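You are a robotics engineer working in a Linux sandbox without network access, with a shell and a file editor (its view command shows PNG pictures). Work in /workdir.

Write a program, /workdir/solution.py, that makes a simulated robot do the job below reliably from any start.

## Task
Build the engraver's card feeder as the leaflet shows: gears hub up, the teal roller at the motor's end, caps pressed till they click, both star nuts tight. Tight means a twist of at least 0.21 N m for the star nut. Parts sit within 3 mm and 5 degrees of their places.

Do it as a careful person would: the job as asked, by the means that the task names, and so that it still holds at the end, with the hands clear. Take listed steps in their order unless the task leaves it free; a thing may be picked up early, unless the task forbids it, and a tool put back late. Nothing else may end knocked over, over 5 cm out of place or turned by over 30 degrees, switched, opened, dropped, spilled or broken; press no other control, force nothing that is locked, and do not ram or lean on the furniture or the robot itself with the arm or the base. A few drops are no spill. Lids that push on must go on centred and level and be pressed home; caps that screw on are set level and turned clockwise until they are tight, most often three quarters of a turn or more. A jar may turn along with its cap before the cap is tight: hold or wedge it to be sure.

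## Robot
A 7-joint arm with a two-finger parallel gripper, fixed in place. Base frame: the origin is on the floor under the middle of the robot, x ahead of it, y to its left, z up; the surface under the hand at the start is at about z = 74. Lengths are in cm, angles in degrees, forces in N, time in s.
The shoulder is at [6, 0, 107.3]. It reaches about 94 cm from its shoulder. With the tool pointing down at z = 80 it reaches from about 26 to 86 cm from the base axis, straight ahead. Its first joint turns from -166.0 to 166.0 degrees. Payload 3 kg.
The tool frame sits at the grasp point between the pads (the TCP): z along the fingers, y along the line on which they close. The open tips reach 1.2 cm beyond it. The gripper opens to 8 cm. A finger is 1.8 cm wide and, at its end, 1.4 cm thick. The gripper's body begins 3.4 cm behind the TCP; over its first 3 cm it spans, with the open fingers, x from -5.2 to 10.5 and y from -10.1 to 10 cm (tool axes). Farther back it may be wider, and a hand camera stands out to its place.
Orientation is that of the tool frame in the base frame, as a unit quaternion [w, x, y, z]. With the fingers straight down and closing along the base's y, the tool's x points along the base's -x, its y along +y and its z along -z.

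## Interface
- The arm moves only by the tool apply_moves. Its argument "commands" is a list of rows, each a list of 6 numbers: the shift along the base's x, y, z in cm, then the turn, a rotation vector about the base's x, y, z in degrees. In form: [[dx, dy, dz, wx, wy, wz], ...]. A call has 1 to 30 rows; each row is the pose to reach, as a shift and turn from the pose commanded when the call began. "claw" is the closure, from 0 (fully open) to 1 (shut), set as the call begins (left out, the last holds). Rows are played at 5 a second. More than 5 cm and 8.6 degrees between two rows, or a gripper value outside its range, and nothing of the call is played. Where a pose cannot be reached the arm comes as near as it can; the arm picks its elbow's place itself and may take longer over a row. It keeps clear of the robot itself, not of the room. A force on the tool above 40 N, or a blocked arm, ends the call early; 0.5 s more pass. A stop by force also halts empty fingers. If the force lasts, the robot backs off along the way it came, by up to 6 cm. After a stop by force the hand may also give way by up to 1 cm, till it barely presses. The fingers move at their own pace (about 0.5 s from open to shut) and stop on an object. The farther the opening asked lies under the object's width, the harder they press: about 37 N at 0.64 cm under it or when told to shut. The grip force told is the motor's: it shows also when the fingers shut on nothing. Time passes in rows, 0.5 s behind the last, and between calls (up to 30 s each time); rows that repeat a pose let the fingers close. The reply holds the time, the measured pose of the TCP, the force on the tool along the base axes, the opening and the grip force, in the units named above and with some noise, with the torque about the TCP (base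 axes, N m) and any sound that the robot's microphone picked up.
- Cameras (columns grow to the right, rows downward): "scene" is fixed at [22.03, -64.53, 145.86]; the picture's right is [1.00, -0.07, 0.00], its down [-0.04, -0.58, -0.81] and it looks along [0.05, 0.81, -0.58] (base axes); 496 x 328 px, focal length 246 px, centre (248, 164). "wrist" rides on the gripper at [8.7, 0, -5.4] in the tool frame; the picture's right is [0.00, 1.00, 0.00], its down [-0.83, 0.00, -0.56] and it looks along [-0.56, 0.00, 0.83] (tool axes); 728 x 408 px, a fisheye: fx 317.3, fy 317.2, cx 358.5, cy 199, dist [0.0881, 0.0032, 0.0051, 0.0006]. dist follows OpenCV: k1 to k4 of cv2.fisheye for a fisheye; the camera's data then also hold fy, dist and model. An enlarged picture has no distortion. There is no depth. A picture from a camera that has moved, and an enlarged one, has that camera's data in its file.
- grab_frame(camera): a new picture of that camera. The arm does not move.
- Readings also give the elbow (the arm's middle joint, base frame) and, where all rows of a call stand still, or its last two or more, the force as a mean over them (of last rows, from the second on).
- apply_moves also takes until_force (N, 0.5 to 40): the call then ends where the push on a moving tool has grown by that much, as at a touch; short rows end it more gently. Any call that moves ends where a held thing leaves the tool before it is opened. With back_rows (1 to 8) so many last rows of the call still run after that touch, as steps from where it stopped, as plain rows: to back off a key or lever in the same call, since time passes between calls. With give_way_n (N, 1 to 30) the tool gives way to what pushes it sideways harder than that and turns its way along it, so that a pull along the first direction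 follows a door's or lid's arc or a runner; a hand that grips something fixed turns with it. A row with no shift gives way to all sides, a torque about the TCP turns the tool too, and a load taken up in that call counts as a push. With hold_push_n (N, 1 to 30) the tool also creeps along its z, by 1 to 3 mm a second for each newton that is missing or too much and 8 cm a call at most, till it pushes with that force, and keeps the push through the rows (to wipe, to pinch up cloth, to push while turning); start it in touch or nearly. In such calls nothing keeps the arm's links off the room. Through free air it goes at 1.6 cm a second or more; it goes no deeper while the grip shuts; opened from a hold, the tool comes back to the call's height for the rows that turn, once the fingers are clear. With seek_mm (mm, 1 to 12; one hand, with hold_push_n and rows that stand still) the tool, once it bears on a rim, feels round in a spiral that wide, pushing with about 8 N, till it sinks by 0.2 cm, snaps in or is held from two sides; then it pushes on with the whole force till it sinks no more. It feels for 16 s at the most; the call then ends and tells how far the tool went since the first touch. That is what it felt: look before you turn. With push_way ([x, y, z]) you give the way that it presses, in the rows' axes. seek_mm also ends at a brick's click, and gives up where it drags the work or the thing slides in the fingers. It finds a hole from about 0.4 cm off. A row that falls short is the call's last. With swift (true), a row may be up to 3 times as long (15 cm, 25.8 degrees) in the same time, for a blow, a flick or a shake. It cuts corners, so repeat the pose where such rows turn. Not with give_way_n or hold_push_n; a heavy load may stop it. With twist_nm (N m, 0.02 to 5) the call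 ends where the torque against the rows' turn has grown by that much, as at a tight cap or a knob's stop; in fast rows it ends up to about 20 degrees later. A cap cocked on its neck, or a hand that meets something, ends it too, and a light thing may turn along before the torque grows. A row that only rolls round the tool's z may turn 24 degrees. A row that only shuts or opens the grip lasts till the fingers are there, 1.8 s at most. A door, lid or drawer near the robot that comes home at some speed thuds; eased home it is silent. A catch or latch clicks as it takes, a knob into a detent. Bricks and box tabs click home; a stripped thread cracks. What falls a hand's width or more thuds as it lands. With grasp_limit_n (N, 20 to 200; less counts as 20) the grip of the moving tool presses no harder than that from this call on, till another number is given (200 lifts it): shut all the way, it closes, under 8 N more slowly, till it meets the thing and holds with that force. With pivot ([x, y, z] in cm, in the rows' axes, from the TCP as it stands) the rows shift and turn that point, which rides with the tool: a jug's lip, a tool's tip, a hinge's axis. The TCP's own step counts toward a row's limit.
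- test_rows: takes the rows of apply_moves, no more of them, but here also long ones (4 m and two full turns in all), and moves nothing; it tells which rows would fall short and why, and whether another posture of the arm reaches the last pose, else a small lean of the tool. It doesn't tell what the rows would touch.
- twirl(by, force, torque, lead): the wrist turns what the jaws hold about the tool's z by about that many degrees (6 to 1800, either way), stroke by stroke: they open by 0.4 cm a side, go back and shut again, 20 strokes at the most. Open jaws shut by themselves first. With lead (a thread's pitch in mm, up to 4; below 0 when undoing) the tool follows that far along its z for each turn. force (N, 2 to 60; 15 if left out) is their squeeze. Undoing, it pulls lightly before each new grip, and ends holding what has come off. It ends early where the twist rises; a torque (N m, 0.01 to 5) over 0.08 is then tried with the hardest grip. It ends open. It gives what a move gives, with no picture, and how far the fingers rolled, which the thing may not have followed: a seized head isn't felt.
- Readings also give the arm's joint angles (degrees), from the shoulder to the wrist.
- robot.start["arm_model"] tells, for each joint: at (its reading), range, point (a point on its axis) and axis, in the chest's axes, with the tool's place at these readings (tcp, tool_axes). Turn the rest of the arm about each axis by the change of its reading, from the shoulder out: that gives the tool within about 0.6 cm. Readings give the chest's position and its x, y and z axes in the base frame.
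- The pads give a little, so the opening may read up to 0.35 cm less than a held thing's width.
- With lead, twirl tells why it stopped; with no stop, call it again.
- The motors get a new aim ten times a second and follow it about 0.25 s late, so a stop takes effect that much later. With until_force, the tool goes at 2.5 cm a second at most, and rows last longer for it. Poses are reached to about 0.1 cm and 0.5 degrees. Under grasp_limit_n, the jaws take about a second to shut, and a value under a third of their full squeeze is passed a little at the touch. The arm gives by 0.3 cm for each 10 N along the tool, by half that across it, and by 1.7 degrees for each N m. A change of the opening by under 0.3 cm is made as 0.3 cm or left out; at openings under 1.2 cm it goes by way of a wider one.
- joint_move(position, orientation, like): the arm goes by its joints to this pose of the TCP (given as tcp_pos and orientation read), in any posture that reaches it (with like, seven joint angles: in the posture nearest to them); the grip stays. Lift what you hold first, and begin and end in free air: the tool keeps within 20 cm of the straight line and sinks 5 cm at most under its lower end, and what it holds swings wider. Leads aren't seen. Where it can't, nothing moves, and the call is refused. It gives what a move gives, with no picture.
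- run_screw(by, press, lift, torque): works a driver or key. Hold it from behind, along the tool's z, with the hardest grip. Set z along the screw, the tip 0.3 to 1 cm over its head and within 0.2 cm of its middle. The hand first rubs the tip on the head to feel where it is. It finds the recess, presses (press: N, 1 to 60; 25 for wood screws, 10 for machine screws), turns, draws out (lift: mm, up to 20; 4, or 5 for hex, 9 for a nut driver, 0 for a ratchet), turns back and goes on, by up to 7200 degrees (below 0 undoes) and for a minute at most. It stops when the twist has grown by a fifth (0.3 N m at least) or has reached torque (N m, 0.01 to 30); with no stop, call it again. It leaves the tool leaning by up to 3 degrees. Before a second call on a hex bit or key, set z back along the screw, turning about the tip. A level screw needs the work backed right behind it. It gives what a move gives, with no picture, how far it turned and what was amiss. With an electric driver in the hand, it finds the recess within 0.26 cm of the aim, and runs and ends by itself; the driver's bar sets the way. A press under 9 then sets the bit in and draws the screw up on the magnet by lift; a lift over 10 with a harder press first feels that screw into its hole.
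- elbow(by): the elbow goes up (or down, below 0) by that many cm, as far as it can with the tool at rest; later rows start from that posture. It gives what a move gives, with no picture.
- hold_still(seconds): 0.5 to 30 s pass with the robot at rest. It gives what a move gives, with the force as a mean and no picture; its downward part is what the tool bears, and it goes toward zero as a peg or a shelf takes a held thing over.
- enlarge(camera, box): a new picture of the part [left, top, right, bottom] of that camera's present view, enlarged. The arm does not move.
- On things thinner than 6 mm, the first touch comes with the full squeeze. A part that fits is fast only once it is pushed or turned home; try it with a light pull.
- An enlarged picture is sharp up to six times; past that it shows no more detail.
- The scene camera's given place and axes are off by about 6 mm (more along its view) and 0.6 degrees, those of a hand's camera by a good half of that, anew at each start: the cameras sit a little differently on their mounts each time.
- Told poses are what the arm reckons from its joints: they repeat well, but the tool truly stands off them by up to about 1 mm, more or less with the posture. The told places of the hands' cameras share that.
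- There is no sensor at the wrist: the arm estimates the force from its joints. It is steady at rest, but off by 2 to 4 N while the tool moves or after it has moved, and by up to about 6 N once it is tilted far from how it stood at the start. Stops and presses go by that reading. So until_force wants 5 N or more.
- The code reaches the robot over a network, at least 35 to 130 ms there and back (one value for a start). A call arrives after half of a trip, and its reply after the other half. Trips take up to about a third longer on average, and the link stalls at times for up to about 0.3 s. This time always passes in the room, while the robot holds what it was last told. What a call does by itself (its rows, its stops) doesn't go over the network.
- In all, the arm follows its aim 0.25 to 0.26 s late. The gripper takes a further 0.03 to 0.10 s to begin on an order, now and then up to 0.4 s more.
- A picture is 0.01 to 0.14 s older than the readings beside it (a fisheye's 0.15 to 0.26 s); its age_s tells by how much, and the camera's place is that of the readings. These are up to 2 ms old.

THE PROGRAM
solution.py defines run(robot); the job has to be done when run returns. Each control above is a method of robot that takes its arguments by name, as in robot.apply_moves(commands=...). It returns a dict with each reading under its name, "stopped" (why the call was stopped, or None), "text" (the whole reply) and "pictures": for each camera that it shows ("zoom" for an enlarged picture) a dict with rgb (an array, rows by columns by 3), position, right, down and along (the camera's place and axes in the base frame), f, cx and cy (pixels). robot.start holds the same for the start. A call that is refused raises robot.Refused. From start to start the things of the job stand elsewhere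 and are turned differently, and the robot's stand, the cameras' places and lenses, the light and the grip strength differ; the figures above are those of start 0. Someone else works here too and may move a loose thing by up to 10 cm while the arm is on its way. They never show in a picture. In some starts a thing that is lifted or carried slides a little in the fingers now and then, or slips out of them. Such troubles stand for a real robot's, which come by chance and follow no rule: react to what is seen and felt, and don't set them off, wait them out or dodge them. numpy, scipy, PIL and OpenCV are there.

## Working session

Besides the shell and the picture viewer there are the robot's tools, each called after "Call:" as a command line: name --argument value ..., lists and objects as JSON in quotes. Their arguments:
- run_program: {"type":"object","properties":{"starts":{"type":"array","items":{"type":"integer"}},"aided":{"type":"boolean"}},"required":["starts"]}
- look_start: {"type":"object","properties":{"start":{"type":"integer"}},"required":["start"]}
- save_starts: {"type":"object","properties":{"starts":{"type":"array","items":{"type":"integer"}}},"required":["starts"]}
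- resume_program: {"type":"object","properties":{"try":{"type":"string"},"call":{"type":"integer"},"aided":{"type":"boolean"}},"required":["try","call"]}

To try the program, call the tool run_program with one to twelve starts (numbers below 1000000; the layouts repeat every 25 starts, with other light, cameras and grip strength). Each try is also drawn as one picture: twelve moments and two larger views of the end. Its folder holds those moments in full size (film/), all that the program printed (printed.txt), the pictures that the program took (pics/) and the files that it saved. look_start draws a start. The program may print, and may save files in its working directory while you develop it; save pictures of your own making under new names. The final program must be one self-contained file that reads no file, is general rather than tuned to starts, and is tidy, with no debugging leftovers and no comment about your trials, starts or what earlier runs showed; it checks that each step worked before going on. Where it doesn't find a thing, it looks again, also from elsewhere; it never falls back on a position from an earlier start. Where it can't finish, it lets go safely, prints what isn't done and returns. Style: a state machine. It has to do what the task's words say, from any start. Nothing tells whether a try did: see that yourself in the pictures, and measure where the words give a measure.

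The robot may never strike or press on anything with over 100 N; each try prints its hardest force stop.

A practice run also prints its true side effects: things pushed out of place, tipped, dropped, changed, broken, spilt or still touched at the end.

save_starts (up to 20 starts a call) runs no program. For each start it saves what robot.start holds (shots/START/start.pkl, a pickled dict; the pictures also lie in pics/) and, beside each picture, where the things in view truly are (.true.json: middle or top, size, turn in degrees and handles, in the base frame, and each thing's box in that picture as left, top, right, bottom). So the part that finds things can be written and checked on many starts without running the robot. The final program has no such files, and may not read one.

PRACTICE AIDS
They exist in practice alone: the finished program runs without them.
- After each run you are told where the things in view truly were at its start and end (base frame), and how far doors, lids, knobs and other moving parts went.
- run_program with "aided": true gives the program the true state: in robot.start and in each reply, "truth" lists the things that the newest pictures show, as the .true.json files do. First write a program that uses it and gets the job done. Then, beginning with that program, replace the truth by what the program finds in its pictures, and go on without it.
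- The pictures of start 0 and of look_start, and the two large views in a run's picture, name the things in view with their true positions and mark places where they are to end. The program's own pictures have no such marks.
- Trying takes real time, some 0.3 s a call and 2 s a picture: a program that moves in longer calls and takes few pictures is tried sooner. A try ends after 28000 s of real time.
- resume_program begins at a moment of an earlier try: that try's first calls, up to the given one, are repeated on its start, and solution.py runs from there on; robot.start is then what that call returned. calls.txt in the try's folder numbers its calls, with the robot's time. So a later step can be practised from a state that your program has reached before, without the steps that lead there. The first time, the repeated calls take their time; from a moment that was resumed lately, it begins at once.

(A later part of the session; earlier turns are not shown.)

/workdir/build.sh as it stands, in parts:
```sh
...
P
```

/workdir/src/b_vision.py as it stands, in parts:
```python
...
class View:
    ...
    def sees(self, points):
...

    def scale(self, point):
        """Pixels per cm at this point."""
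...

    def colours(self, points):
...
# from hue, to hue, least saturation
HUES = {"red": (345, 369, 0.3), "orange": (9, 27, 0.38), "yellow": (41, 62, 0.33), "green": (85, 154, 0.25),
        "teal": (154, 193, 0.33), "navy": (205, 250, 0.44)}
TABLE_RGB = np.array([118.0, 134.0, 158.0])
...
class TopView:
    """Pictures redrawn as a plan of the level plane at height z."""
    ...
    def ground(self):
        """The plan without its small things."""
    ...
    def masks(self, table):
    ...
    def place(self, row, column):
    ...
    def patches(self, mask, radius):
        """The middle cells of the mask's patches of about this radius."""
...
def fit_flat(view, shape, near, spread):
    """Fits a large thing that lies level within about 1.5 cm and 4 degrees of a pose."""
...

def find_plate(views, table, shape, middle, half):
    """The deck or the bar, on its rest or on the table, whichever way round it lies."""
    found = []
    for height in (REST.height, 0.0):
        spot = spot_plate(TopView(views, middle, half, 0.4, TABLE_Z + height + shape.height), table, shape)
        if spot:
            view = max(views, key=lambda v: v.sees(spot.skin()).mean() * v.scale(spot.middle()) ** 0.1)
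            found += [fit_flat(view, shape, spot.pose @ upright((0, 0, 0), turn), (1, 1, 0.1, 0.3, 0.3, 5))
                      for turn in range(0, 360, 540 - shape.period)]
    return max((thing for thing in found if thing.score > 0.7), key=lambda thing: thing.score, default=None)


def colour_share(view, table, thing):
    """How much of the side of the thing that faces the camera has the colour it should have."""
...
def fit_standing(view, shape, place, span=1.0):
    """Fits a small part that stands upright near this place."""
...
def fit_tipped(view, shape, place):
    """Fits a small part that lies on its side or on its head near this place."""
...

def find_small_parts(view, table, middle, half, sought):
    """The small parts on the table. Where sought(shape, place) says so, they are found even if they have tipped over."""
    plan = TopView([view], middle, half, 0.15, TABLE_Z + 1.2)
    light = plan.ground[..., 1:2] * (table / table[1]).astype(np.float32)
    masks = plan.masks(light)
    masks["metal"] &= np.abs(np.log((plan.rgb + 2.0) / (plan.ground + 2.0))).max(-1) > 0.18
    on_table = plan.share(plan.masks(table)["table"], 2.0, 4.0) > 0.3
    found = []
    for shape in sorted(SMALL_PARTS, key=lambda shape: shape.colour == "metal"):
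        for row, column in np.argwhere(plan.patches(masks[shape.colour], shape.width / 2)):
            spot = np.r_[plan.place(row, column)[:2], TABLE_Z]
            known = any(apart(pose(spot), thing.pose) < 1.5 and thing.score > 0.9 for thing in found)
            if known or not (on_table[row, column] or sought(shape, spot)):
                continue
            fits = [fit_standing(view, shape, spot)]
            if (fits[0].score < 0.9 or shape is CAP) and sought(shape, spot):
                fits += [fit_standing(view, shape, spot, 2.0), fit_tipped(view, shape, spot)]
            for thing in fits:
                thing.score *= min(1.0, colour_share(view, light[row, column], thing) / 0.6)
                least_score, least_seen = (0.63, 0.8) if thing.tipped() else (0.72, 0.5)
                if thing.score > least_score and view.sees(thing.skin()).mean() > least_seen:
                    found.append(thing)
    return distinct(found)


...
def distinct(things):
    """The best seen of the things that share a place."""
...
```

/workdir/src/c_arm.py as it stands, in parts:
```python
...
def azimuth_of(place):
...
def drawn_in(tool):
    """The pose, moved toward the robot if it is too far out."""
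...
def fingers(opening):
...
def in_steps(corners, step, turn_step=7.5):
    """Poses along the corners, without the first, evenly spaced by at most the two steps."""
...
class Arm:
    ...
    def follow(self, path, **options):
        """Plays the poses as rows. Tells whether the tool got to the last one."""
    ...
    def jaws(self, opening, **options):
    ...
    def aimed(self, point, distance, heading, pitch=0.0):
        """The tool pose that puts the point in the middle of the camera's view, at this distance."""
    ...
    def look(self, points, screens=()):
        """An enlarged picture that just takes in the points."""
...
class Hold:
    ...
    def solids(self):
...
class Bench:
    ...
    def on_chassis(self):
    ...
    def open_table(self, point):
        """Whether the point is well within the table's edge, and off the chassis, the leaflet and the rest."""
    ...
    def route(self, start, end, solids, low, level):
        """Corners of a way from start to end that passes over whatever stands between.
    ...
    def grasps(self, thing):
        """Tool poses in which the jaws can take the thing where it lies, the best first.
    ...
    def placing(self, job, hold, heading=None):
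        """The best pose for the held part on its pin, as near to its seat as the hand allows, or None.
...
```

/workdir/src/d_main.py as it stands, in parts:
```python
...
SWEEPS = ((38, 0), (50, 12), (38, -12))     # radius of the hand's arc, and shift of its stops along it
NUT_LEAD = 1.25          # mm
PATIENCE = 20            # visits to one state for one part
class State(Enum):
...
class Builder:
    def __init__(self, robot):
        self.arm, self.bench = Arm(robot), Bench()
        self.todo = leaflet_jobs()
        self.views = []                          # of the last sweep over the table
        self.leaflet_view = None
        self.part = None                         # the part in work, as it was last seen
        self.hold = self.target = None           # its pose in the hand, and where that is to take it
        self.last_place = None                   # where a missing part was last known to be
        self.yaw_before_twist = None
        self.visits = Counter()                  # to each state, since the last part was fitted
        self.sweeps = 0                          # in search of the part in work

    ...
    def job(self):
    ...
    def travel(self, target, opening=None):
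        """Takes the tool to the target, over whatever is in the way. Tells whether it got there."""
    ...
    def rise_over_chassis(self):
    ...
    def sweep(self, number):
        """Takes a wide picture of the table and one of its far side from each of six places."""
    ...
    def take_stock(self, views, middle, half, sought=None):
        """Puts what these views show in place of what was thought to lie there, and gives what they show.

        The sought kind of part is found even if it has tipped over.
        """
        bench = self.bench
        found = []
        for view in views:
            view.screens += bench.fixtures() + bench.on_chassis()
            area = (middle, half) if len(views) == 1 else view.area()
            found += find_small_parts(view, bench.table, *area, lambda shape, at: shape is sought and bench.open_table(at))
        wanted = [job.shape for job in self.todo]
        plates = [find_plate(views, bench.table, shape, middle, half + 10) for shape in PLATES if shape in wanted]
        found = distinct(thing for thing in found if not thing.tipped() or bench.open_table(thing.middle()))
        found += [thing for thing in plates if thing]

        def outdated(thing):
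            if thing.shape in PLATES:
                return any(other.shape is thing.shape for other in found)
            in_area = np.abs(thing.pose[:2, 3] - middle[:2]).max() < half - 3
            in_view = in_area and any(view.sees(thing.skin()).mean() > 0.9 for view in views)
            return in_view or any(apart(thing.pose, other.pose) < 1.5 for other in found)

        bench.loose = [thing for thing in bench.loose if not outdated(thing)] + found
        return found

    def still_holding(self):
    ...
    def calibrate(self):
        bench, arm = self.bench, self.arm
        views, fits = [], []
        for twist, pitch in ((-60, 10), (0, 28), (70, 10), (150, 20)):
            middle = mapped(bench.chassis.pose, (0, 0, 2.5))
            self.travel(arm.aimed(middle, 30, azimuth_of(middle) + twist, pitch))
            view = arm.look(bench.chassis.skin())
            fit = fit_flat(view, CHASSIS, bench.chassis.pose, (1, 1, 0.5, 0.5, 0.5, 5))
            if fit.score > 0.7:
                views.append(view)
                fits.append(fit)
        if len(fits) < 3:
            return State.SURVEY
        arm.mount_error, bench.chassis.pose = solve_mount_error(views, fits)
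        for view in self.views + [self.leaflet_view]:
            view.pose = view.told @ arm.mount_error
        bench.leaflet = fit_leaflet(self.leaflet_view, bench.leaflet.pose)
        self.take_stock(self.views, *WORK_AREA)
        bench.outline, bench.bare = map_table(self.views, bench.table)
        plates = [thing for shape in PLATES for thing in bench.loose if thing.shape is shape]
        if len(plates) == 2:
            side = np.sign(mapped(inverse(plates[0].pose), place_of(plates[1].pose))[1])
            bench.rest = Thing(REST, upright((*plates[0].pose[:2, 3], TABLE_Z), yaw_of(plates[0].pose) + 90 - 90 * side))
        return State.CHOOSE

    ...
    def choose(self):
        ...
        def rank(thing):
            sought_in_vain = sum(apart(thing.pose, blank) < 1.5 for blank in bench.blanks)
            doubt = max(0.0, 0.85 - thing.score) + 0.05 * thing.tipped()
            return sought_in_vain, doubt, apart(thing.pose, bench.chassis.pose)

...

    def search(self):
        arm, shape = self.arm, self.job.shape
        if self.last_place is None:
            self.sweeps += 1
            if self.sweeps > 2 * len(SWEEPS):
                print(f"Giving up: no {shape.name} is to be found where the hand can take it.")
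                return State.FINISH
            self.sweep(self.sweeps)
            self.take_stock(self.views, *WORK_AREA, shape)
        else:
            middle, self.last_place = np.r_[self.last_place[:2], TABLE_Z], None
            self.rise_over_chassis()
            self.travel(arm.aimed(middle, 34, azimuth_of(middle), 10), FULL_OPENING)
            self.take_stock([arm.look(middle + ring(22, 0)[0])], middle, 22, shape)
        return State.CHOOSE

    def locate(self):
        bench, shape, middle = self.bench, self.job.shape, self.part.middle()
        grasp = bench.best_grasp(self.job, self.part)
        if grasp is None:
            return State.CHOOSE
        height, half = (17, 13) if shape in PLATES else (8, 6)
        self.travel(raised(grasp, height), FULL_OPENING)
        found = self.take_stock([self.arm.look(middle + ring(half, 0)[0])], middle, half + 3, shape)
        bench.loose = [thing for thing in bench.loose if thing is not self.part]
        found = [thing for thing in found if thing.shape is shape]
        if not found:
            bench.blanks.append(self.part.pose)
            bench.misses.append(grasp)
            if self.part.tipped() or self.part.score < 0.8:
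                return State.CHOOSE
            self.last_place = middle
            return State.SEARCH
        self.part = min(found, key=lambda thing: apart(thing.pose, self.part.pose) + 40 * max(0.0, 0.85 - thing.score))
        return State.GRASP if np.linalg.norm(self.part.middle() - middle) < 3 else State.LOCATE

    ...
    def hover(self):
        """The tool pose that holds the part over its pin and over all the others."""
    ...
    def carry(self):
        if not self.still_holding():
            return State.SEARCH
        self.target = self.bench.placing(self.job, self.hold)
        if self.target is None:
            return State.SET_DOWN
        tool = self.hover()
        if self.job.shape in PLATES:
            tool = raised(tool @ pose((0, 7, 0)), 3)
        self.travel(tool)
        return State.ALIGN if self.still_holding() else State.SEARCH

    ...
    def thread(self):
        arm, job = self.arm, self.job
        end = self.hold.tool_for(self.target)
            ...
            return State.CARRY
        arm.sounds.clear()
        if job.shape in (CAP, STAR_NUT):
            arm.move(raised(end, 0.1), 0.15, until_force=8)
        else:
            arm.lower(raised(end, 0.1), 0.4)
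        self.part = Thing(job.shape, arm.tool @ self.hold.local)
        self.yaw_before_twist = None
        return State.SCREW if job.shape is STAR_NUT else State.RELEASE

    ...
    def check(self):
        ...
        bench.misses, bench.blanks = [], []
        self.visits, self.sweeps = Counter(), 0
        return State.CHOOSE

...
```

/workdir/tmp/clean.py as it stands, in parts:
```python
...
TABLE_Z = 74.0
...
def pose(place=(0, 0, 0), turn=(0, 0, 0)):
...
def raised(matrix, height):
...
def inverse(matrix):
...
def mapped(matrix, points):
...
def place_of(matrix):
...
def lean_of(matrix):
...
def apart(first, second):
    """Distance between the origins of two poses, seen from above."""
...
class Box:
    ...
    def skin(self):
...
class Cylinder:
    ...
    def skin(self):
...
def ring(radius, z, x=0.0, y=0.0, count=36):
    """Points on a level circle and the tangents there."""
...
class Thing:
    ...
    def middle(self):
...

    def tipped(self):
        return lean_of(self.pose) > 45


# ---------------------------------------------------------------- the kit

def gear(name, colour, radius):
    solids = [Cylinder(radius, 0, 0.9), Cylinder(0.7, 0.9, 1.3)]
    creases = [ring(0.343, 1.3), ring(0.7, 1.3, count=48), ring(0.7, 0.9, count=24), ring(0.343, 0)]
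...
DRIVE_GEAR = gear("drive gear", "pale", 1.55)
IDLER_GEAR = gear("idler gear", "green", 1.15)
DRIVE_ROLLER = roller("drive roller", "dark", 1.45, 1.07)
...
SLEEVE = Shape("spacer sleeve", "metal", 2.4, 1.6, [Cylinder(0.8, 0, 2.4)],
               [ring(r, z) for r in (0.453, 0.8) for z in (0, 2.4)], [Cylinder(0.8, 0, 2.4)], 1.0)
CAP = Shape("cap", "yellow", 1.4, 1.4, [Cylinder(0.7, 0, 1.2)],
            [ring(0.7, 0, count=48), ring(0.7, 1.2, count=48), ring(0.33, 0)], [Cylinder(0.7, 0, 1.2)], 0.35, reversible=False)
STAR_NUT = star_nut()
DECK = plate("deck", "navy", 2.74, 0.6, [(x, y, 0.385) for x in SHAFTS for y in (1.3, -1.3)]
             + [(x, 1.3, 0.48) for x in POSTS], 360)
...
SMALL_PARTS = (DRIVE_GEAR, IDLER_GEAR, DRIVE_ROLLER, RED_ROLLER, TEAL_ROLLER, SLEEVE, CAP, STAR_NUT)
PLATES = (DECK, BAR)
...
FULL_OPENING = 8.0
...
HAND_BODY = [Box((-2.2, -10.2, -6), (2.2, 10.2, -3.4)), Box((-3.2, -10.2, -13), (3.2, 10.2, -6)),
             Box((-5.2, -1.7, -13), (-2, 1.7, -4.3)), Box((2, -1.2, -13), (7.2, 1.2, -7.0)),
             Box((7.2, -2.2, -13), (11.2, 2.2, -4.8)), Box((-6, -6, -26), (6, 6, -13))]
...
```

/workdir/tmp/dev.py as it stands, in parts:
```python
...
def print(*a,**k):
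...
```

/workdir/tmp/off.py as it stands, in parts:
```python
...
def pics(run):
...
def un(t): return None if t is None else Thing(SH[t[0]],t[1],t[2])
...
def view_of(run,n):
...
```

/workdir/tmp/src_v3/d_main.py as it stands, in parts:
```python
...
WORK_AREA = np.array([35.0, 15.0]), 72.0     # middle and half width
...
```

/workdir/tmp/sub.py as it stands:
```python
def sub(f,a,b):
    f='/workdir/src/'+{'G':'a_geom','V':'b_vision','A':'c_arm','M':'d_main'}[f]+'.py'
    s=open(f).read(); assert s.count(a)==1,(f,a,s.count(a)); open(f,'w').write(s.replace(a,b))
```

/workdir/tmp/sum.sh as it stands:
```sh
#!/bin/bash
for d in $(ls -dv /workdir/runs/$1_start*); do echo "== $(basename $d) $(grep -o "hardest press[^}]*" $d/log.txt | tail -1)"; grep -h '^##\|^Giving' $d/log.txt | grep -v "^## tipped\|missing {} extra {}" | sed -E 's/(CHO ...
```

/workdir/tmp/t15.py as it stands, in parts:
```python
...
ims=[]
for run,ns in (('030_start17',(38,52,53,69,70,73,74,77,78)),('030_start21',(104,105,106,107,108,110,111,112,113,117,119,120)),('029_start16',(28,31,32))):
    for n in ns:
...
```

View /workdir/tmp/a.png

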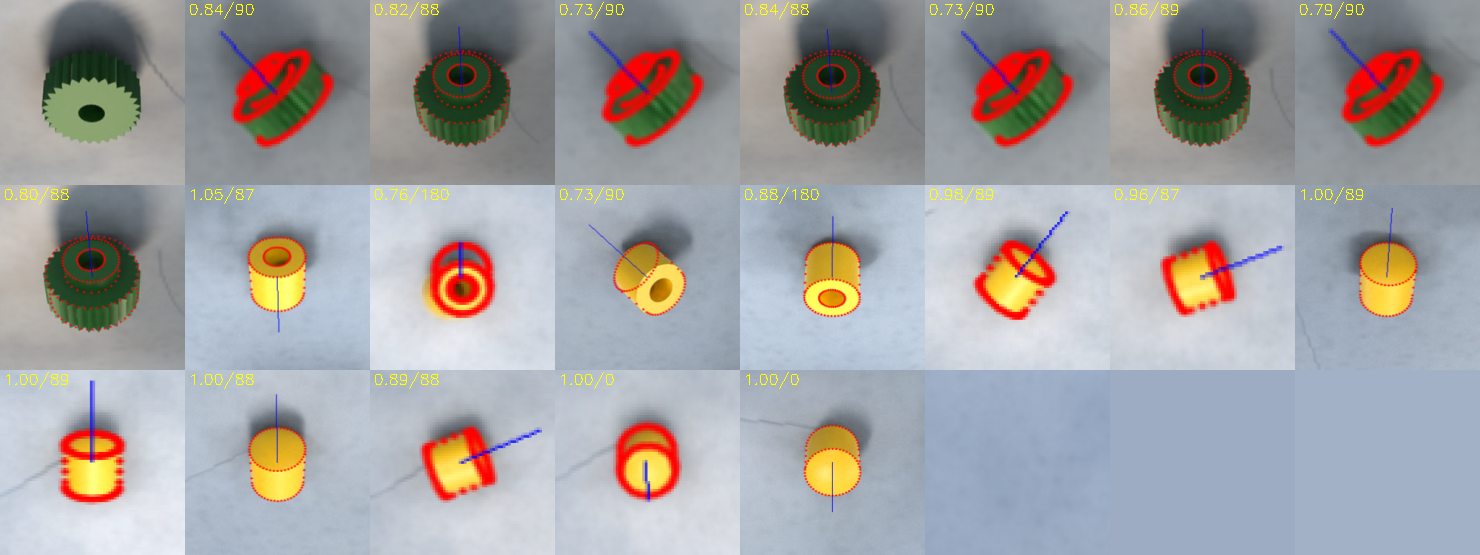

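```bash
cd /workdir/tmp; cat > t16.py <<'E'
from off import *
print(len(pics('029_start16')),pics('029_start16')[0])
v,b,d=view_of('030_start17',38); sh=IDLER_GEAR; mid=un(d['part']).middle(); table=b.table
plan=TopView([v],mid,9,.15,TABLE_Z+1.2); light=plan.ground[...,1:2]*(table/table[1]).astype(np.float32); m=plan.masks(light)
print(table,m['green'].sum()*.15**2,np.argwhere(plan.patches(m['green'],1.15)))
f=fit_tipped(v,sh,np.r_[mid[:2],74]); print(f.score,lean_of(f.pose),colour_share(v,light[60,60],f),v.sees(f.skin()).mean(),b.open_table(mid))
c=v.colours(mapped(f.pose,np.r_[ring(1,0,count=6)[0],ring(1,.9,count=6)[0]])); g=((c+2)/(light[60,60]+2)).astype(np.float32)
print(np.c_[c,cv2.cvtColor((g*TABLE_RGB.astype(np.float32))[None],cv2.COLOR_RGB2HSV)[0][:,:2],g.max(1)].round(2))
E
python3 t16.py
```

```text
347 /workdir/runs/029_start16/pics/005_zoom.png
[152.96042 157.45546 161.77374] 2.52 [[55 61]]
0.9376404762268067 179.7315711271872 0.2777777777777778 1.0 True
[[135.62 160.57 109.   124.31   0.23   0.95]
 [138.48 163.29 111.4  124.55   0.23   0.97]
 [139.7  165.51 112.44 124.56   0.23   0.98]
 [137.28 164.59 110.01 123.53   0.24   0.97]
 [138.09 163.45 111.07 124.45   0.23   0.97]
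 [137.01 161.8  110.11 124.33   0.23   0.96]
 [ 41.49  67.49  36.97 130.62   0.43   0.41]
 [132.88 154.5  108.71 128.53   0.22   0.92]
 [139.37 164.31 112.11 124.55   0.23   0.97]
 [ 27.47  54.54  32.63 146.24   0.53   0.33]
 [ 21.47  48.93  24.97 139.6    0.58   0.3 ]
 [ 30.76  52.33  35.13 151.5    0.45   0.32]]
```

```bash
cd /workdir/tmp; cat > e7.py <<'E'
from sub import sub
sub('V','"green": (85, 154, 0.25)','"green": (85, 154, 0.17)')
sub('V','''            for thing in fits:
                thing.score *= min(1.0, colour_share(view, light[row, column], thing) / 0.6)
                least_score, least_seen = (0.63, 0.8) if thing.tipped() else (0.72, 0.5)
                if thing.score > least_score and view.sees(thing.skin()).mean() > least_seen:
                    found.append(thing)
    return distinct(found)
''','''            found += credible(view, light[row, column], fits)
    return distinct(found)


def find_on_top(view, table, middle, half, shape, base):
    """Small parts of this shape that have fallen onto the flat top of another thing."""
    (left, front, _), (right, back, top) = base.shape.solids[0].low, base.shape.solids[0].high
    spots = mapped(base.pose, list(product(np.arange(left + 0.9, right, 1.8), np.arange(front + 0.9, back, 1.8), [top])))
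    found = []
    for spot in spots[np.abs(spots[:, :2] - middle[:2]).max(1) < half]:
        probe = Thing(shape, pose(spot))
        if view.sees(probe.skin()).mean() > 0.4 and colour_share(view, table, probe) > 0.15:
            fits = [fit_standing(view, shape, spot), fit_tipped(view, shape, spot)]
            found += credible(view, table, fits)
    return [thing for thing in distinct(found) if thing.score > 0.7]
''')
sub('V','''def find_small_parts(view''','''def credible(view, table, fits):
    """Those of the fits that show enough of their edges and have the right colour."""
    for thing in fits:
        thing.score *= min(1.0, colour_share(view, table, thing) / 0.6)
        least_score, least_seen = (0.63, 0.7) if thing.tipped() else (0.72, 0.5)
        if thing.score > least_score and view.sees(thing.skin() + (0, 0, 0.15)).mean() > least_seen:
            yield thing


def find_small_parts(view''')
sub('M','''        The sought kind of part is found even if it has tipped over.
''','''        The sought kind of part is found even if it has tipped over, or has fallen onto the chassis or the deck.
''')
sub('M','''        bench.loose = [thing for thing in bench.loose if not outdated(thing)] + found
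        return found
''','''        kept = [thing for thing in bench.loose if not outdated(thing)]
        if sought in SMALL_PARTS and sum(thing.shape is sought and thing.score > 0.75 for thing in kept + found) < wanted.count(sought):
            fallen = []
            for base in [bench.chassis] + [thing for thing in kept + found + bench.on_chassis() if thing.shape is DECK]:
                fallen += find_on_top(best_view(views, base), bench.table, middle, half, sought, base)
            found += distinct(fallen)[:1]
        bench.loose = [thing for thing in kept if not outdated(thing)] + found
        return found
''')
sub('V','''            view = max(views, key=lambda v: v.sees(spot.skin()).mean() * v.scale(spot.middle()) ** 0.1)
            found += [fit_flat(view, shape,''','''            found += [fit_flat(best_view(views, spot), shape,''')
sub('V','''def find_plate(views''','''def best_view(views, thing):
    return max(views, key=lambda view: view.sees(thing.skin()).mean() * view.scale(thing.middle()) ** 0.1)


def find_plate(views''')
sub('M','''            doubt = max(0.0, 0.85 - thing.score) + 0.05 * thing.tipped()
            return sought_in_vain, doubt, apart(thing.pose, bench.chassis.pose)''','''            out_of_the_way = thing.skin()[:, 2].min() < TABLE_Z + 0.7
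            doubt = max(0.0, 0.85 - thing.score) + 0.05 * thing.tipped()
            return sought_in_vain, out_of_the_way, doubt, apart(thing.pose, bench.chassis.pose)''')
s=open('/workdir/src/d_main.py').read(); i=s.index('    def search(self):'); j=s.index('    def locate(self):')
s=s[:i]+'''    def search(self):
        """Looks where the part was lost, and then by turns at the chassis and over the whole table."""
        if self.last_place is not None:
            self.look_around(self.last_place, 22)
            self.last_place = None
            return State.CHOOSE
        self.searches += 1
        if self.searches > 4 * len(SWEEPS):
            print(f"Giving up: no {self.job.shape.name} is to be found where the hand can take it.")
            return State.FINISH
        if self.searches % 2:
            self.look_around(place_of(self.bench.chassis.pose), 15, *CHASSIS_VIEWS[self.searches // 2 % len(CHASSIS_VIEWS)])
        else:
            self.sweep(self.searches // 2)
            self.take_stock(self.views, *WORK_AREA, self.job.shape)
        return State.CHOOSE

    def look_around(self, place, half, twist=0, pitch=10):
        middle = np.r_[place[:2], TABLE_Z]
        self.rise_over_chassis()
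        self.travel(self.arm.aimed(middle, 34, azimuth_of(middle) + twist, pitch), FULL_OPENING)
        self.take_stock([self.arm.look(middle + ring(half, 0)[0])], middle, half, self.job.shape)

'''+s[j:]
open('/workdir/src/d_main.py','w').write(s)
sub('M','self.sweeps = 0                          # in search of the part in work','self.searches = 0                        # for the part in work, with no clue to its place')
sub('M','self.visits, self.sweeps = Counter(), 0','self.visits, self.searches = Counter(), 0')
sub('M','for twist, pitch in ((-60, 10), (0, 28), (70, 10), (150, 20)):','for twist, pitch in CHASSIS_VIEWS:')
sub('M','NUT_LEAD = 1.25 ','CHASSIS_VIEWS = ((-60, 10), (0, 28), (70, 10), (150, 20))     # twist and pitch of the hand\nNUT_LEAD = 1.25 ')
sub('M','''        if not self.still_holding():
            return State.SEARCH
        if not entered:''','''        if not self.still_holding():
            return State.CHECK
        if not entered:''')
sub('M','''        if not self.still_holding():
            return State.SEARCH
        if held.score''','''        if not self.still_holding():
            return State.CHECK
        if held.score''')
sub('M','''        arm.sounds.clear()
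        if job.shape in (CAP''','''        if job.shape in (CAP''')
sub('M','''        self.part = Thing(job.shape, arm.tool @ self.hold.local)
        self.yaw_before_twist = None
''','''        self.part = Thing(job.shape, arm.tool @ self.hold.local)
''')
sub('M','''        self.visits, self.searches = Counter(), 0''','''        self.visits, self.searches, self.yaw_before_twist = Counter(), 0, None
        arm.sounds.clear()''')
E
python3 e7.py; cat > t17.py <<'E'
from off import *
ims=[]
for n in (43,48,49,50,51):
    v,b,d=view_of('030_start15',n)
    for sh in (IDLER_GEAR,)+((DRIVE_GEAR,SLEEVE,DRIVE_ROLLER,STAR_NUT) if n==43 else ()):
        t0=time.time(); f=find_on_top(v,b.table,*WORK_AREA,sh,b.chassis); print(n,sh.name,[(round(t.score,2),round(lean_of(t.pose)),np.round(t.middle(),1).tolist(),len(b.grasps(t))) for t in f],round(time.time()-t0))
E
python3 t17.py
cat > x7.py <<'E'

_TIPPED=set(); _PLAN=[None]
def _EACH(b,state):
    arm,bench=b.arm,b.bench
    if state is not State.CARRY or not b.hold: return state
    seed=int(abs(bench.chassis.pose[0,3])*7+abs(bench.chassis.pose[1,3])*131)
    if _PLAN[0] is None: _PLAN[0]=np.random.default_rng(seed)
    rng=_PLAN[0]; n=len(bench.fitted)
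    if n in _TIPPED: return state
    _TIPPED.add(n)
    if rng.random()>(_PP if b.job.shape in PLATES else _PS): return state
    b.target=bench.placing(b.job,b.hold)
    if b.target is None: return state
    tool=b.hover()
    if b.job.shape in PLATES: tool=raised(tool@pose((0,7,0)),3)
    path=in_steps(bench.route(arm.aim,drawn_in(tool),fingers(round(arm.opening,1)).solids+HAND_BODY+b.hold.solids(),True,False),2.2)
    over=[i for i,p in enumerate(path) if (np.abs(mapped(inverse(bench.chassis.pose),place_of(p))[:2])<(12,7)).all()]
    k=int(rng.integers(1,len(path))) if b.job.shape in PLATES else int(rng.choice(over[:-1] or over))
    arm.follow(path[:k+1]); arm.follow([path[min(k+1,len(path)-1)]],claw=0.0); arm.jaws(0)
    print('## dropped',n+1,b.job.shape.name,np.round(mapped(inverse(bench.chassis.pose),place_of(path[k])),1),f'c{arm.robot.n}')
    return state
E
cd ..; ./build.sh dev "_PP=0.0" "_PS=0.3" tmp/x7.py
```

```text
43 idler gear [(0.99, 0, [45.8, 42.1, 75.9], 8)] 6
43 drive gear [] 22
43 spacer sleeve [(0.8, 89, [57.0, 45.7, 76.1], 5), (0.73, 88, [52.1, 42.8, 76.1], 0), (0.72, 89, [60.7, 43.7, 76.1], 14), (0.72, 90, [48.9, 38.9, 76.0], 4)] 79
43 drive roller [] 4
43 star nut [] 16
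48 idler gear [(1.0, 0, [45.8, 42.1, 75.9], 8)] 6
49 idler gear [(1.0, 0, [45.8, 42.1, 75.9], 8), (0.84, 91, [52.1, 41.4, 76.4], 16)] 27
50 idler gear [(1.0, 0, [45.8, 42.1, 75.9], 8)] 6
51 idler gear [] 4
```

```bash
cd /workdir/tmp; cat > e8.py <<'E'
from sub import sub
sub('G','''    def tipped(self):
        return lean_of(self.pose) > 45
''','''    def tipped(self):
        return lean_of(self.pose) > 45

    def pierced_by(self, other):
        """Whether the other thing reaches well into this round one."""
        body, (x, y, z) = self.shape.solids[0], mapped(inverse(self.pose), other.skin()).T
        return np.any((np.hypot(x, y) < body.radius - 0.25) & (z > body.bottom + 0.25) & (z < body.top - 0.25))
''')
sub('V','''            found += credible(view, table, fits)
    return [thing for thing in distinct(found) if thing.score > 0.7]''','''            found += credible(view, table, fits)
    return [thing for thing in found if thing.score > 0.72 and not any(map(thing.pierced_by, view.screens))]''')
E
python3 e8.py; sed -i 's/f=find_on_top(v,b.table,\*WORK_AREA,sh,b.chassis)/f=distinct(find_on_top(v,b.table,*WORK_AREA,sh,b.chassis))/; s/(43,48,49,50,51)/(43,49)/; s/DRIVE_GEAR,SLEEVE,DRIVE_ROLLER,STAR_NUT/SLEEVE,/' t17.py; python3 t17.py; cd ..; sed -i 's/grep -v "^## tipped/grep -v "^## tippedX/' tmp/sum.sh; ./build.sh dev "_PP=0.6" "_PS=0.25" "SWEEPS=SWEEPS[:1]" tmp/x7.py
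```

```text
43 idler gear [(0.99, 0, [45.8, 42.1, 75.9], 8)] 6
43 spacer sleeve [(0.8, 89, [57.0, 45.7, 76.1], 5), (0.73, 88, [52.1, 42.8, 76.1], 0), (0.72, 89, [60.7, 43.7, 76.1], 14)] 67
49 idler gear [(1.0, 0, [45.8, 42.1, 75.9], 8)] 6
```

Call:
run_program --starts '[18,24,1,16,20,40]'

```text
start 18: the program ran to its end; ended at 277 s after 169 calls; force stops 0; side effects: none; picture: runs/032_start18/film.png
truly, at the start (base frame, cm): feeder chassis middle [30.9, 48.7, 78.1], turned -116.0 degrees; feeder deck middle [9.9, 68.6, 75.7], turned -32.0 degrees; bearing bar middle [14.1, 75.2, 75.8], turned -32.0 degrees; drive gear middle [25.5, 62.3, 74.6], turned -132.0 degrees; drive roller middle [23.6, 33.7, 75.1], turned -15.0 degrees; cleaning roller middle [60.7, 40.2, 75.1], turned -15.0 degrees; drive gear middle [11.1, 57.8, 74.6], turned 12.0 degrees; drive roller middle [46.3, 27.2, 75.1], turned 67.0 degrees; pinch roller middle [50.8, 31.8, 75.1], turned -88.0 degrees; drive gear middle [4.6, 53.4, 74.6], turned 47.0 degrees; drive roller middle [63.1, 22.6, 75.1], turned 153.0 degrees; pinch roller middle [44.9, 38.3, 75.1], turned 37.0 degrees; idler gear middle [15.3, 51.4, 74.6], turned 149.0 degrees; spacer sleeve middle [29.2, 31.3, 75.2], turned -108.0 degrees; idler gear middle [4.3, 59.8, 74.6], turned -144.0 degrees; spacer sleeve middle [37.5, 61.7, 75.2], turned 58.0 degrees
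truly, at the end (base frame, cm): feeder chassis middle [30.9, 48.7, 78.1], turned -116.0 degrees; feeder deck middle [9.9, 68.6, 75.7], turned -32.0 degrees; bearing bar middle [14.1, 75.2, 75.8], turned -32.0 degrees; drive gear middle [28.1, 56.6, 76.0], turned -13.0 degrees; drive roller middle [23.6, 33.7, 75.1], turned -15.0 degrees; cleaning roller middle [60.7, 40.2, 75.1], turned -15.0 degrees; drive gear middle [32.8, 54.0, 76.0], turned 96.0 degrees; drive roller middle [46.3, 27.2, 75.1], turned 67.0 degrees; pinch roller middle [50.8, 31.8, 75.1], turned -88.0 degrees; drive gear middle [30.3, 49.0, 76.0], turned 31.0 degrees; drive roller middle [63.1, 22.6, 75.1], turned 153.0 degrees; pinch roller middle [44.9, 38.3, 75.1], turned 37.0 degrees; idler gear middle [15.3, 51.4, 74.6], turned 149.0 degrees; spacer sleeve middle [29.2, 31.3, 75.2], turned -108.0 degrees; idler gear middle [4.3, 59.8, 74.6], turned -144.0 degrees; spacer sleeve middle [37.5, 61.7, 75.2], turned 58.0 degrees

start 24: the program ran to its end; ended at 459 s after 291 calls; force stops 0; side effects: none; picture: runs/032_start24/film.png
truly, at the start (base frame, cm): feeder chassis middle [52.8, 43.1, 78.1], turned -177.0 degrees; feeder deck middle [35.1, 67.4, 75.7], turned -51.0 degrees; bearing bar middle [41.1, 72.3, 75.8], turned -51.0 degrees; drive gear middle [37.2, 34.9, 74.6], turned -74.0 degrees; drive roller middle [41.6, 24.5, 75.1], turned 21.0 degrees; cleaning roller middle [52.7, 23.0, 75.1], turned -32.0 degrees; drive gear middle [28.9, 50.3, 74.6], turned -69.0 degrees; drive roller middle [62.8, 12.8, 75.1], turned 130.0 degrees; pinch roller middle [66.4, 23.3, 75.1], turned 102.0 degrees; drive gear middle [22.6, 56.2, 74.6], turned -43.0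 degrees; drive roller middle [61.3, 1.8, 75.1], turned -165.0 degrees; pinch roller middle [62.3, 20.9, 75.1], turned 105.0 degrees; idler gear middle [34.4, 51.9, 74.6], turned -102.0 degrees; spacer sleeve middle [53.7, 17.2, 75.2], turned -176.0 degrees; idler gear middle [19.4, 68.1, 74.6], turned -133.0 degrees; spacer sleeve middle [84.0, 22.3, 75.2], turned -133.0 degrees
truly, at the end (base frame, cm): feeder chassis middle [53.0, 43.0, 78.1], turned -178.0 degrees; feeder deck middle [52.5, 52.1, 74.3], turned -178.0 degrees; bearing bar middle [41.1, 72.3, 75.8], turned -51.0 degrees; drive gear middle [58.6, 43.9, 76.0], turned -32.0 degrees; drive roller middle [41.6, 24.5, 75.1], turned 21.0 degrees; cleaning roller middle [52.7, 23.0, 75.1], turned -32.0 degrees; drive gear middle [53.0, 43.7, 76.0], turned -138.0 degrees; drive roller middle [62.8, 12.8, 75.1], turned 130.0 degrees; pinch roller middle [66.4, 23.3, 75.1], turned 102.0 degrees; drive gear middle [47.4, 43.5, 76.0], turned -114.0 degrees; drive roller middle [61.3, 1.8, 75.1], turned -165.0 degrees; pinch roller middle [62.3, 20.9, 75.1], turned 105.0 degrees; spacer sleeve middle [53.7, 17.2, 75.2], turned -176.0 degrees; spacer sleeve middle [84.0, 22.3, 75.2], turned -133.0 degrees; shaft cap middle [61.7, 26.8, 74.7], turned -130.0 degrees; shaft cap middle [76.0, 32.6, 74.7], turned -170.0 degrees

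start 1: the program ran to its end; ended at 326 s after 217 calls; force stops 0; side effects: none; picture: runs/032_start1/film.png
truly, at the start (base frame, cm): feeder chassis middle [47.6, 40.0, 78.1], turned -155.0 degrees; feeder deck middle [33.0, 63.7, 75.7], turned -41.0 degrees; bearing bar middle [38.2, 69.5, 75.8], turned -41.0 degrees; drive gear middle [23.8, 40.7, 74.6], turned -58.0 degrees; drive roller middle [45.5, 18.3, 75.1], turned -112.0 degrees; cleaning roller middle [55.5, 21.1, 75.1], turned -62.0 degrees; drive gear middle [32.0, 47.1, 74.6], turned -17.0 degrees; drive roller middle [50.9, 23.2, 75.1], turned -42.0 degrees; pinch roller middle [64.1, 24.8, 75.1], turned 87.0 degrees; drive gear middle [24.3, 59.2, 74.6], turned -43.0 degrees; drive roller middle [71.1, 16.7, 75.1], turned -117.0 degrees; pinch roller middle [60.2, 28.1, 75.1], turned 136.0 degrees; idler gear middle [20.8, 45.3, 74.6], turned -90.0 degrees; spacer sleeve middle [63.4, 36.5, 75.2], turned -118.0 degrees; idler gear middle [9.6, 54.6, 74.6], turned 42.0 degrees; spacer sleeve middle [66.4, 40.0, 75.2], turned 27.0 degrees
truly, at the end (base frame, cm): feeder chassis middle [47.6, 40.0, 78.1], turned -155.0 degrees; feeder deck middle [46.7, 41.8, 77.2], turned -155.0 degrees; bearing bar middle [38.2, 69.5, 75.8], turned -41.0 degrees; drive roller middle [47.8, 35.6, 76.5], turned -100.0 degrees; cleaning roller middle [55.5, 21.1, 75.1], turned -62.0 degrees; drive roller middle [52.3, 43.1, 78.6], turned 3.0 degrees; pinch roller middle [64.1, 24.8, 75.1], turned 87.0 degrees; drive roller middle [47.3, 40.7, 78.6], turned -92.0 degrees; pinch roller middle [60.2, 28.1, 75.1], turned 136.0 degrees; spacer sleeve middle [63.4, 36.5, 75.2], turned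 -118.0 degrees; spacer sleeve middle [66.4, 40.0, 75.2], turned 27.0 degrees; shaft cap middle [65.5, 30.9, 74.7], turned 161.0 degrees; shaft cap middle [74.1, 33.4, 74.7], turned 173.0 degrees; shaft cap middle [83.6, 27.2, 74.7], turned 92.0 degrees; star nut middle [73.2, 22.5, 74.8], turned -42.0 degrees; star nut middle [86.4, 17.8, 74.8], turned 92.0 degrees

start 16: the program ran to its end; ended at 199 s after 132 calls; force stops 0; side effects: none; picture: runs/032_start16/film.png
truly, at the start (base frame, cm): feeder chassis middle [47.5, 40.8, 78.1], turned -106.0 degrees; feeder deck middle [39.2, 67.6, 75.7], turned -58.0 degrees; bearing bar middle [45.8, 71.8, 75.8], turned -58.0 degrees; drive gear middle [39.6, 54.3, 74.6], turned -47.0 degrees; drive roller middle [46.4, 18.7, 75.1], turned -43.0 degrees; cleaning roller middle [65.8, 29.8, 75.1], turned -9.0 degrees; drive gear middle [34.9, 58.6, 74.6], turned -49.0 degrees; drive roller middle [48.9, 14.7, 75.1], turned -55.0 degrees; pinch roller middle [73.8, 18.0, 75.1], turned -173.0 degrees; drive gear middle [22.9, 56.5, 74.6], turned -127.0 degrees; drive roller middle [55.9, 6.8, 75.1], turned 109.0 degrees; pinch roller middle [57.3, 25.0, 75.1], turned -101.0 degrees; idler gear middle [29.9, 50.2, 74.6], turned -98.0 degrees; spacer sleeve middle [59.1, 14.0, 75.2], turned 30.0 degrees; idler gear middle [20.0, 66.1, 74.6], turned 155.0 degrees; spacer sleeve middle [55.2, 57.2, 75.2], turned -105.0 degrees
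truly, at the end (base frame, cm): feeder chassis middle [47.5, 40.8, 78.1], turned -106.0 degrees; feeder deck middle [39.2, 67.6, 75.7], turned -58.0 degrees; bearing bar middle [45.8, 71.8, 75.8], turned -58.0 degrees; drive gear middle [48.4, 46.3, 76.0], turned -124.0 degrees; drive roller middle [46.4, 18.7, 75.1], turned -43.0 degrees; cleaning roller middle [65.8, 29.8, 75.1], turned -9.0 degrees; drive gear middle [46.8, 41.0, 76.0], turned 4.0 degrees; drive roller middle [48.9, 14.7, 75.1], turned -55.0 degrees; pinch roller middle [73.8, 18.0, 75.1], turned -173.0 degrees; drive gear middle [45.2, 35.6, 76.0], turned -114.0 degrees; drive roller middle [55.9, 6.8, 75.1], turned 109.0 degrees; pinch roller middle [57.3, 25.0, 75.1], turned -101.0 degrees; idler gear middle [45.2, 45.8, 76.0], turned -121.0 degrees; spacer sleeve middle [59.1, 14.0, 75.2], turned 30.0 degrees; idler gear middle [20.0, 66.1, 74.6], turned 155.0 degrees; spacer sleeve middle [55.2, 57.2, 75.2], turned -105.0 degrees

start 20: the program ran to its end; ended at 129 s after 77 calls; force stops 0; side effects: none; picture: runs/032_start20/film.png
truly, at the start (base frame, cm): feeder chassis middle [42.0, 52.6, 78.1], turned 70.0 degrees; feeder deck middle [25.4, 72.0, 75.7], turned -39.0 degrees; bearing bar middle [30.3, 78.1, 75.8], turned -39.0 degrees; drive gear middle [29.9, 59.0, 74.6], turned -5.0 degrees; drive roller middle [44.3, 27.7, 75.1], turned -58.0 degrees; cleaning roller middle [57.1, 35.9, 75.1], turned -150.0 degrees; drive gear middle [16.4, 58.5, 74.6], turned 41.0 degrees; drive roller middle [56.6, 25.6, 75.1], turned 86.0 degrees; pinch roller middle [66.1, 21.7, 75.1], turned -117.0 degrees; drive gear middle [20.2, 64.2, 74.6], turned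 -21.0 degrees; drive roller middle [58.7, 19.6, 75.1], turned -35.0 degrees; pinch roller middle [55.2, 40.9, 75.1], turned -165.0 degrees; idler gear middle [23.3, 47.5, 74.6], turned 23.0 degrees; spacer sleeve middle [51.6, 32.4, 75.2], turned -117.0 degrees; idler gear middle [25.3, 54.3, 74.6], turned 93.0 degrees; spacer sleeve middle [84.4, 20.2, 75.2], turned -92.0 degrees
truly, at the end (base frame, cm): feeder chassis middle [42.0, 52.6, 78.1], turned 70.0 degrees; feeder deck middle [25.4, 72.0, 75.7], turned -39.0 degrees; bearing bar middle [30.3, 78.1, 75.8], turned -39.0 degrees; drive gear middle [40.6, 47.1, 76.0], turned -96.0 degrees; drive roller middle [44.3, 27.7, 75.1], turned -58.0 degrees; cleaning roller middle [57.1, 35.9, 75.1], turned -150.0 degrees; drive gear middle [16.4, 58.5, 74.6], turned 41.0 degrees; drive roller middle [56.6, 25.6, 75.1], turned 86.0 degrees; pinch roller middle [66.1, 21.7, 75.1], turned -117.0 degrees; drive gear middle [37.4, 56.1, 76.0], turned -21.0 degrees; drive roller middle [58.7, 19.6, 75.1], turned -35.0 degrees; pinch roller middle [55.2, 40.9, 75.1], turned -165.0 degrees; idler gear middle [23.3, 47.5, 74.6], turned 23.0 degrees; spacer sleeve middle [51.6, 32.4, 75.2], turned -117.0 degrees; idler gear middle [25.3, 54.3, 74.6], turned 93.0 degrees; spacer sleeve middle [84.4, 20.2, 75.2], turned -92.0 degrees

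start 40: the program ran to its end; ended at 698 s after 373 calls; force stops 0; side effects: none; picture: runs/032_start40/film.png
truly, at the start (base frame, cm): feeder chassis middle [50.4, 38.5, 78.1], turned -150.0 degrees; feeder deck middle [36.4, 64.5, 75.7], turned -51.0 degrees; bearing bar middle [42.5, 69.4, 75.8], turned -51.0 degrees; drive gear middle [37.1, 47.8, 74.6], turned -132.0 degrees; drive roller middle [43.8, 13.3, 75.1], turned 132.0 degrees; cleaning roller middle [55.1, 25.3, 75.1], turned -86.0 degrees; drive gear middle [24.3, 51.2, 74.6], turned -176.0 degrees; drive roller middle [50.5, 6.8, 75.1], turned 166.0 degrees; pinch roller middle [63.1, 0.3, 75.1], turned -129.0 degrees; drive gear middle [21.9, 44.7, 74.6], turned -73.0 degrees; drive roller middle [70.7, -1.2, 75.1], turned -145.0 degrees; pinch roller middle [45.4, 22.1, 75.1], turned -98.0 degrees; idler gear middle [29.6, 47.8, 74.6], turned 15.0 degrees; spacer sleeve middle [29.2, 33.8, 75.2], turned 37.0 degrees; idler gear middle [26.8, 63.8, 74.6], turned 37.0 degrees; spacer sleeve middle [61.7, 21.7, 75.2], turned -38.0 degrees
truly, at the end (base frame, cm): feeder chassis middle [50.4, 38.5, 78.1], turned -150.0 degrees; feeder deck middle [49.5, 40.2, 77.2], turned -150.0 degrees; bearing bar middle [42.5, 69.4, 75.8], turned -51.0 degrees; drive roller middle [55.0, 41.9, 78.6], turned 152.0 degrees; cleaning roller middle [55.1, 25.3, 75.1], turned -86.0 degrees; drive roller middle [50.1, 39.1, 78.6], turned -164.0 degrees; pinch roller middle [63.1, 0.3, 75.1], turned -129.0 degrees; drive roller middle [45.2, 36.3, 78.6], turned -105.0 degrees; pinch roller middle [45.4, 22.1, 75.1], turned -98.0 degrees; spacer sleeve middle [39.0, 34.8, 75.2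], turned 11.0 degrees; spacer sleeve middle [57.9, 43.6, 78.7], turned -94.0 degrees; shaft cap middle [59.8, 25.8, 74.7], turned 49.0 degrees; shaft cap middle [66.1, 20.2, 74.7], turned -57.0 degrees; shaft cap middle [75.0, 23.0, 74.7], turned 138.0 degrees; star nut middle [65.4, 13.3, 74.8], turned -135.0 degrees; star nut middle [86.6, 14.6, 74.8], turned -62.0 degrees
```

```bash
cd /workdir; tmp/sum.sh 032
```

```text
== 032_start1 
dropped 8 drive roller [1.7 4.2 8.2] c190
8 drive roller c214: take SEARCH@190 fit
CRASH CHO SEARCH@214
== 032_start16 
3 drive gear c118: CHO LOC GRA LOC SEARCH@94 fit
dropped 4 idler gear [-3.5 -4.3  8.9] c128
CRASH take SEARCH@128
== 032_start18 
dropped 1 drive gear [-5.9 -6.2  8.6] c66
1 drive gear c90: CHO LOC GRA LOC LOC GRA CAR SEARCH@66 fit
ing up: no drive gear is to be found where the hand can take it.
END done 2 calls 169 real 454 grip 25.4 CHO SEARCH... CHO SEARCH@169
== 032_start20 
dropped 2 drive gear [1.8 5.6 5.7] c73
CRASH take SEARCH@73
== 032_start24 
dropped 2 drive gear [11.6 -5.9  5.8] c70
2 drive gear c94: take SEARCH@70 fit
dropped 3 drive gear [11.6 -5.6  9.1] c104
3 drive gear c181: take SEARCH@104 take SET_DOWN@115 take SET_DOWN@132 take SET_DOWN@151 fit
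dropped 6 deck [-2.8 -9.  13.8] c231
ing up: no deck is to be found where the hand can take it.
END done 5 calls 291 real 733 grip 27.6 take SEARCH@231 CHO SEARCH... CHO SEARCH@291
== 032_start40 
dropped 6 deck [  1.6 -12.3   6.8] c151
6 deck c175: take SEARCH@151 fit
7 drive roller c203: fit PRE CHE
dropped 11 spacer sleeve [11.8 -2.5 10.2] c274
ing up: no spacer sleeve is to be found where the hand can take it.
END done 10 calls 373 real 1201 grip 26.6 take SEARCH@274 CHO LOC GRA CHO LOC CHO SEARCH@285 CHO LOC SEARCH@293 CHO LOC GRA CHO SEARCH@302 CHO LOC GRA CHO SEARCH@331 CHO LOC CHO LOC GRA CHO SEARCH@343 CHO LOC GRA CHO SEARCH@372
```

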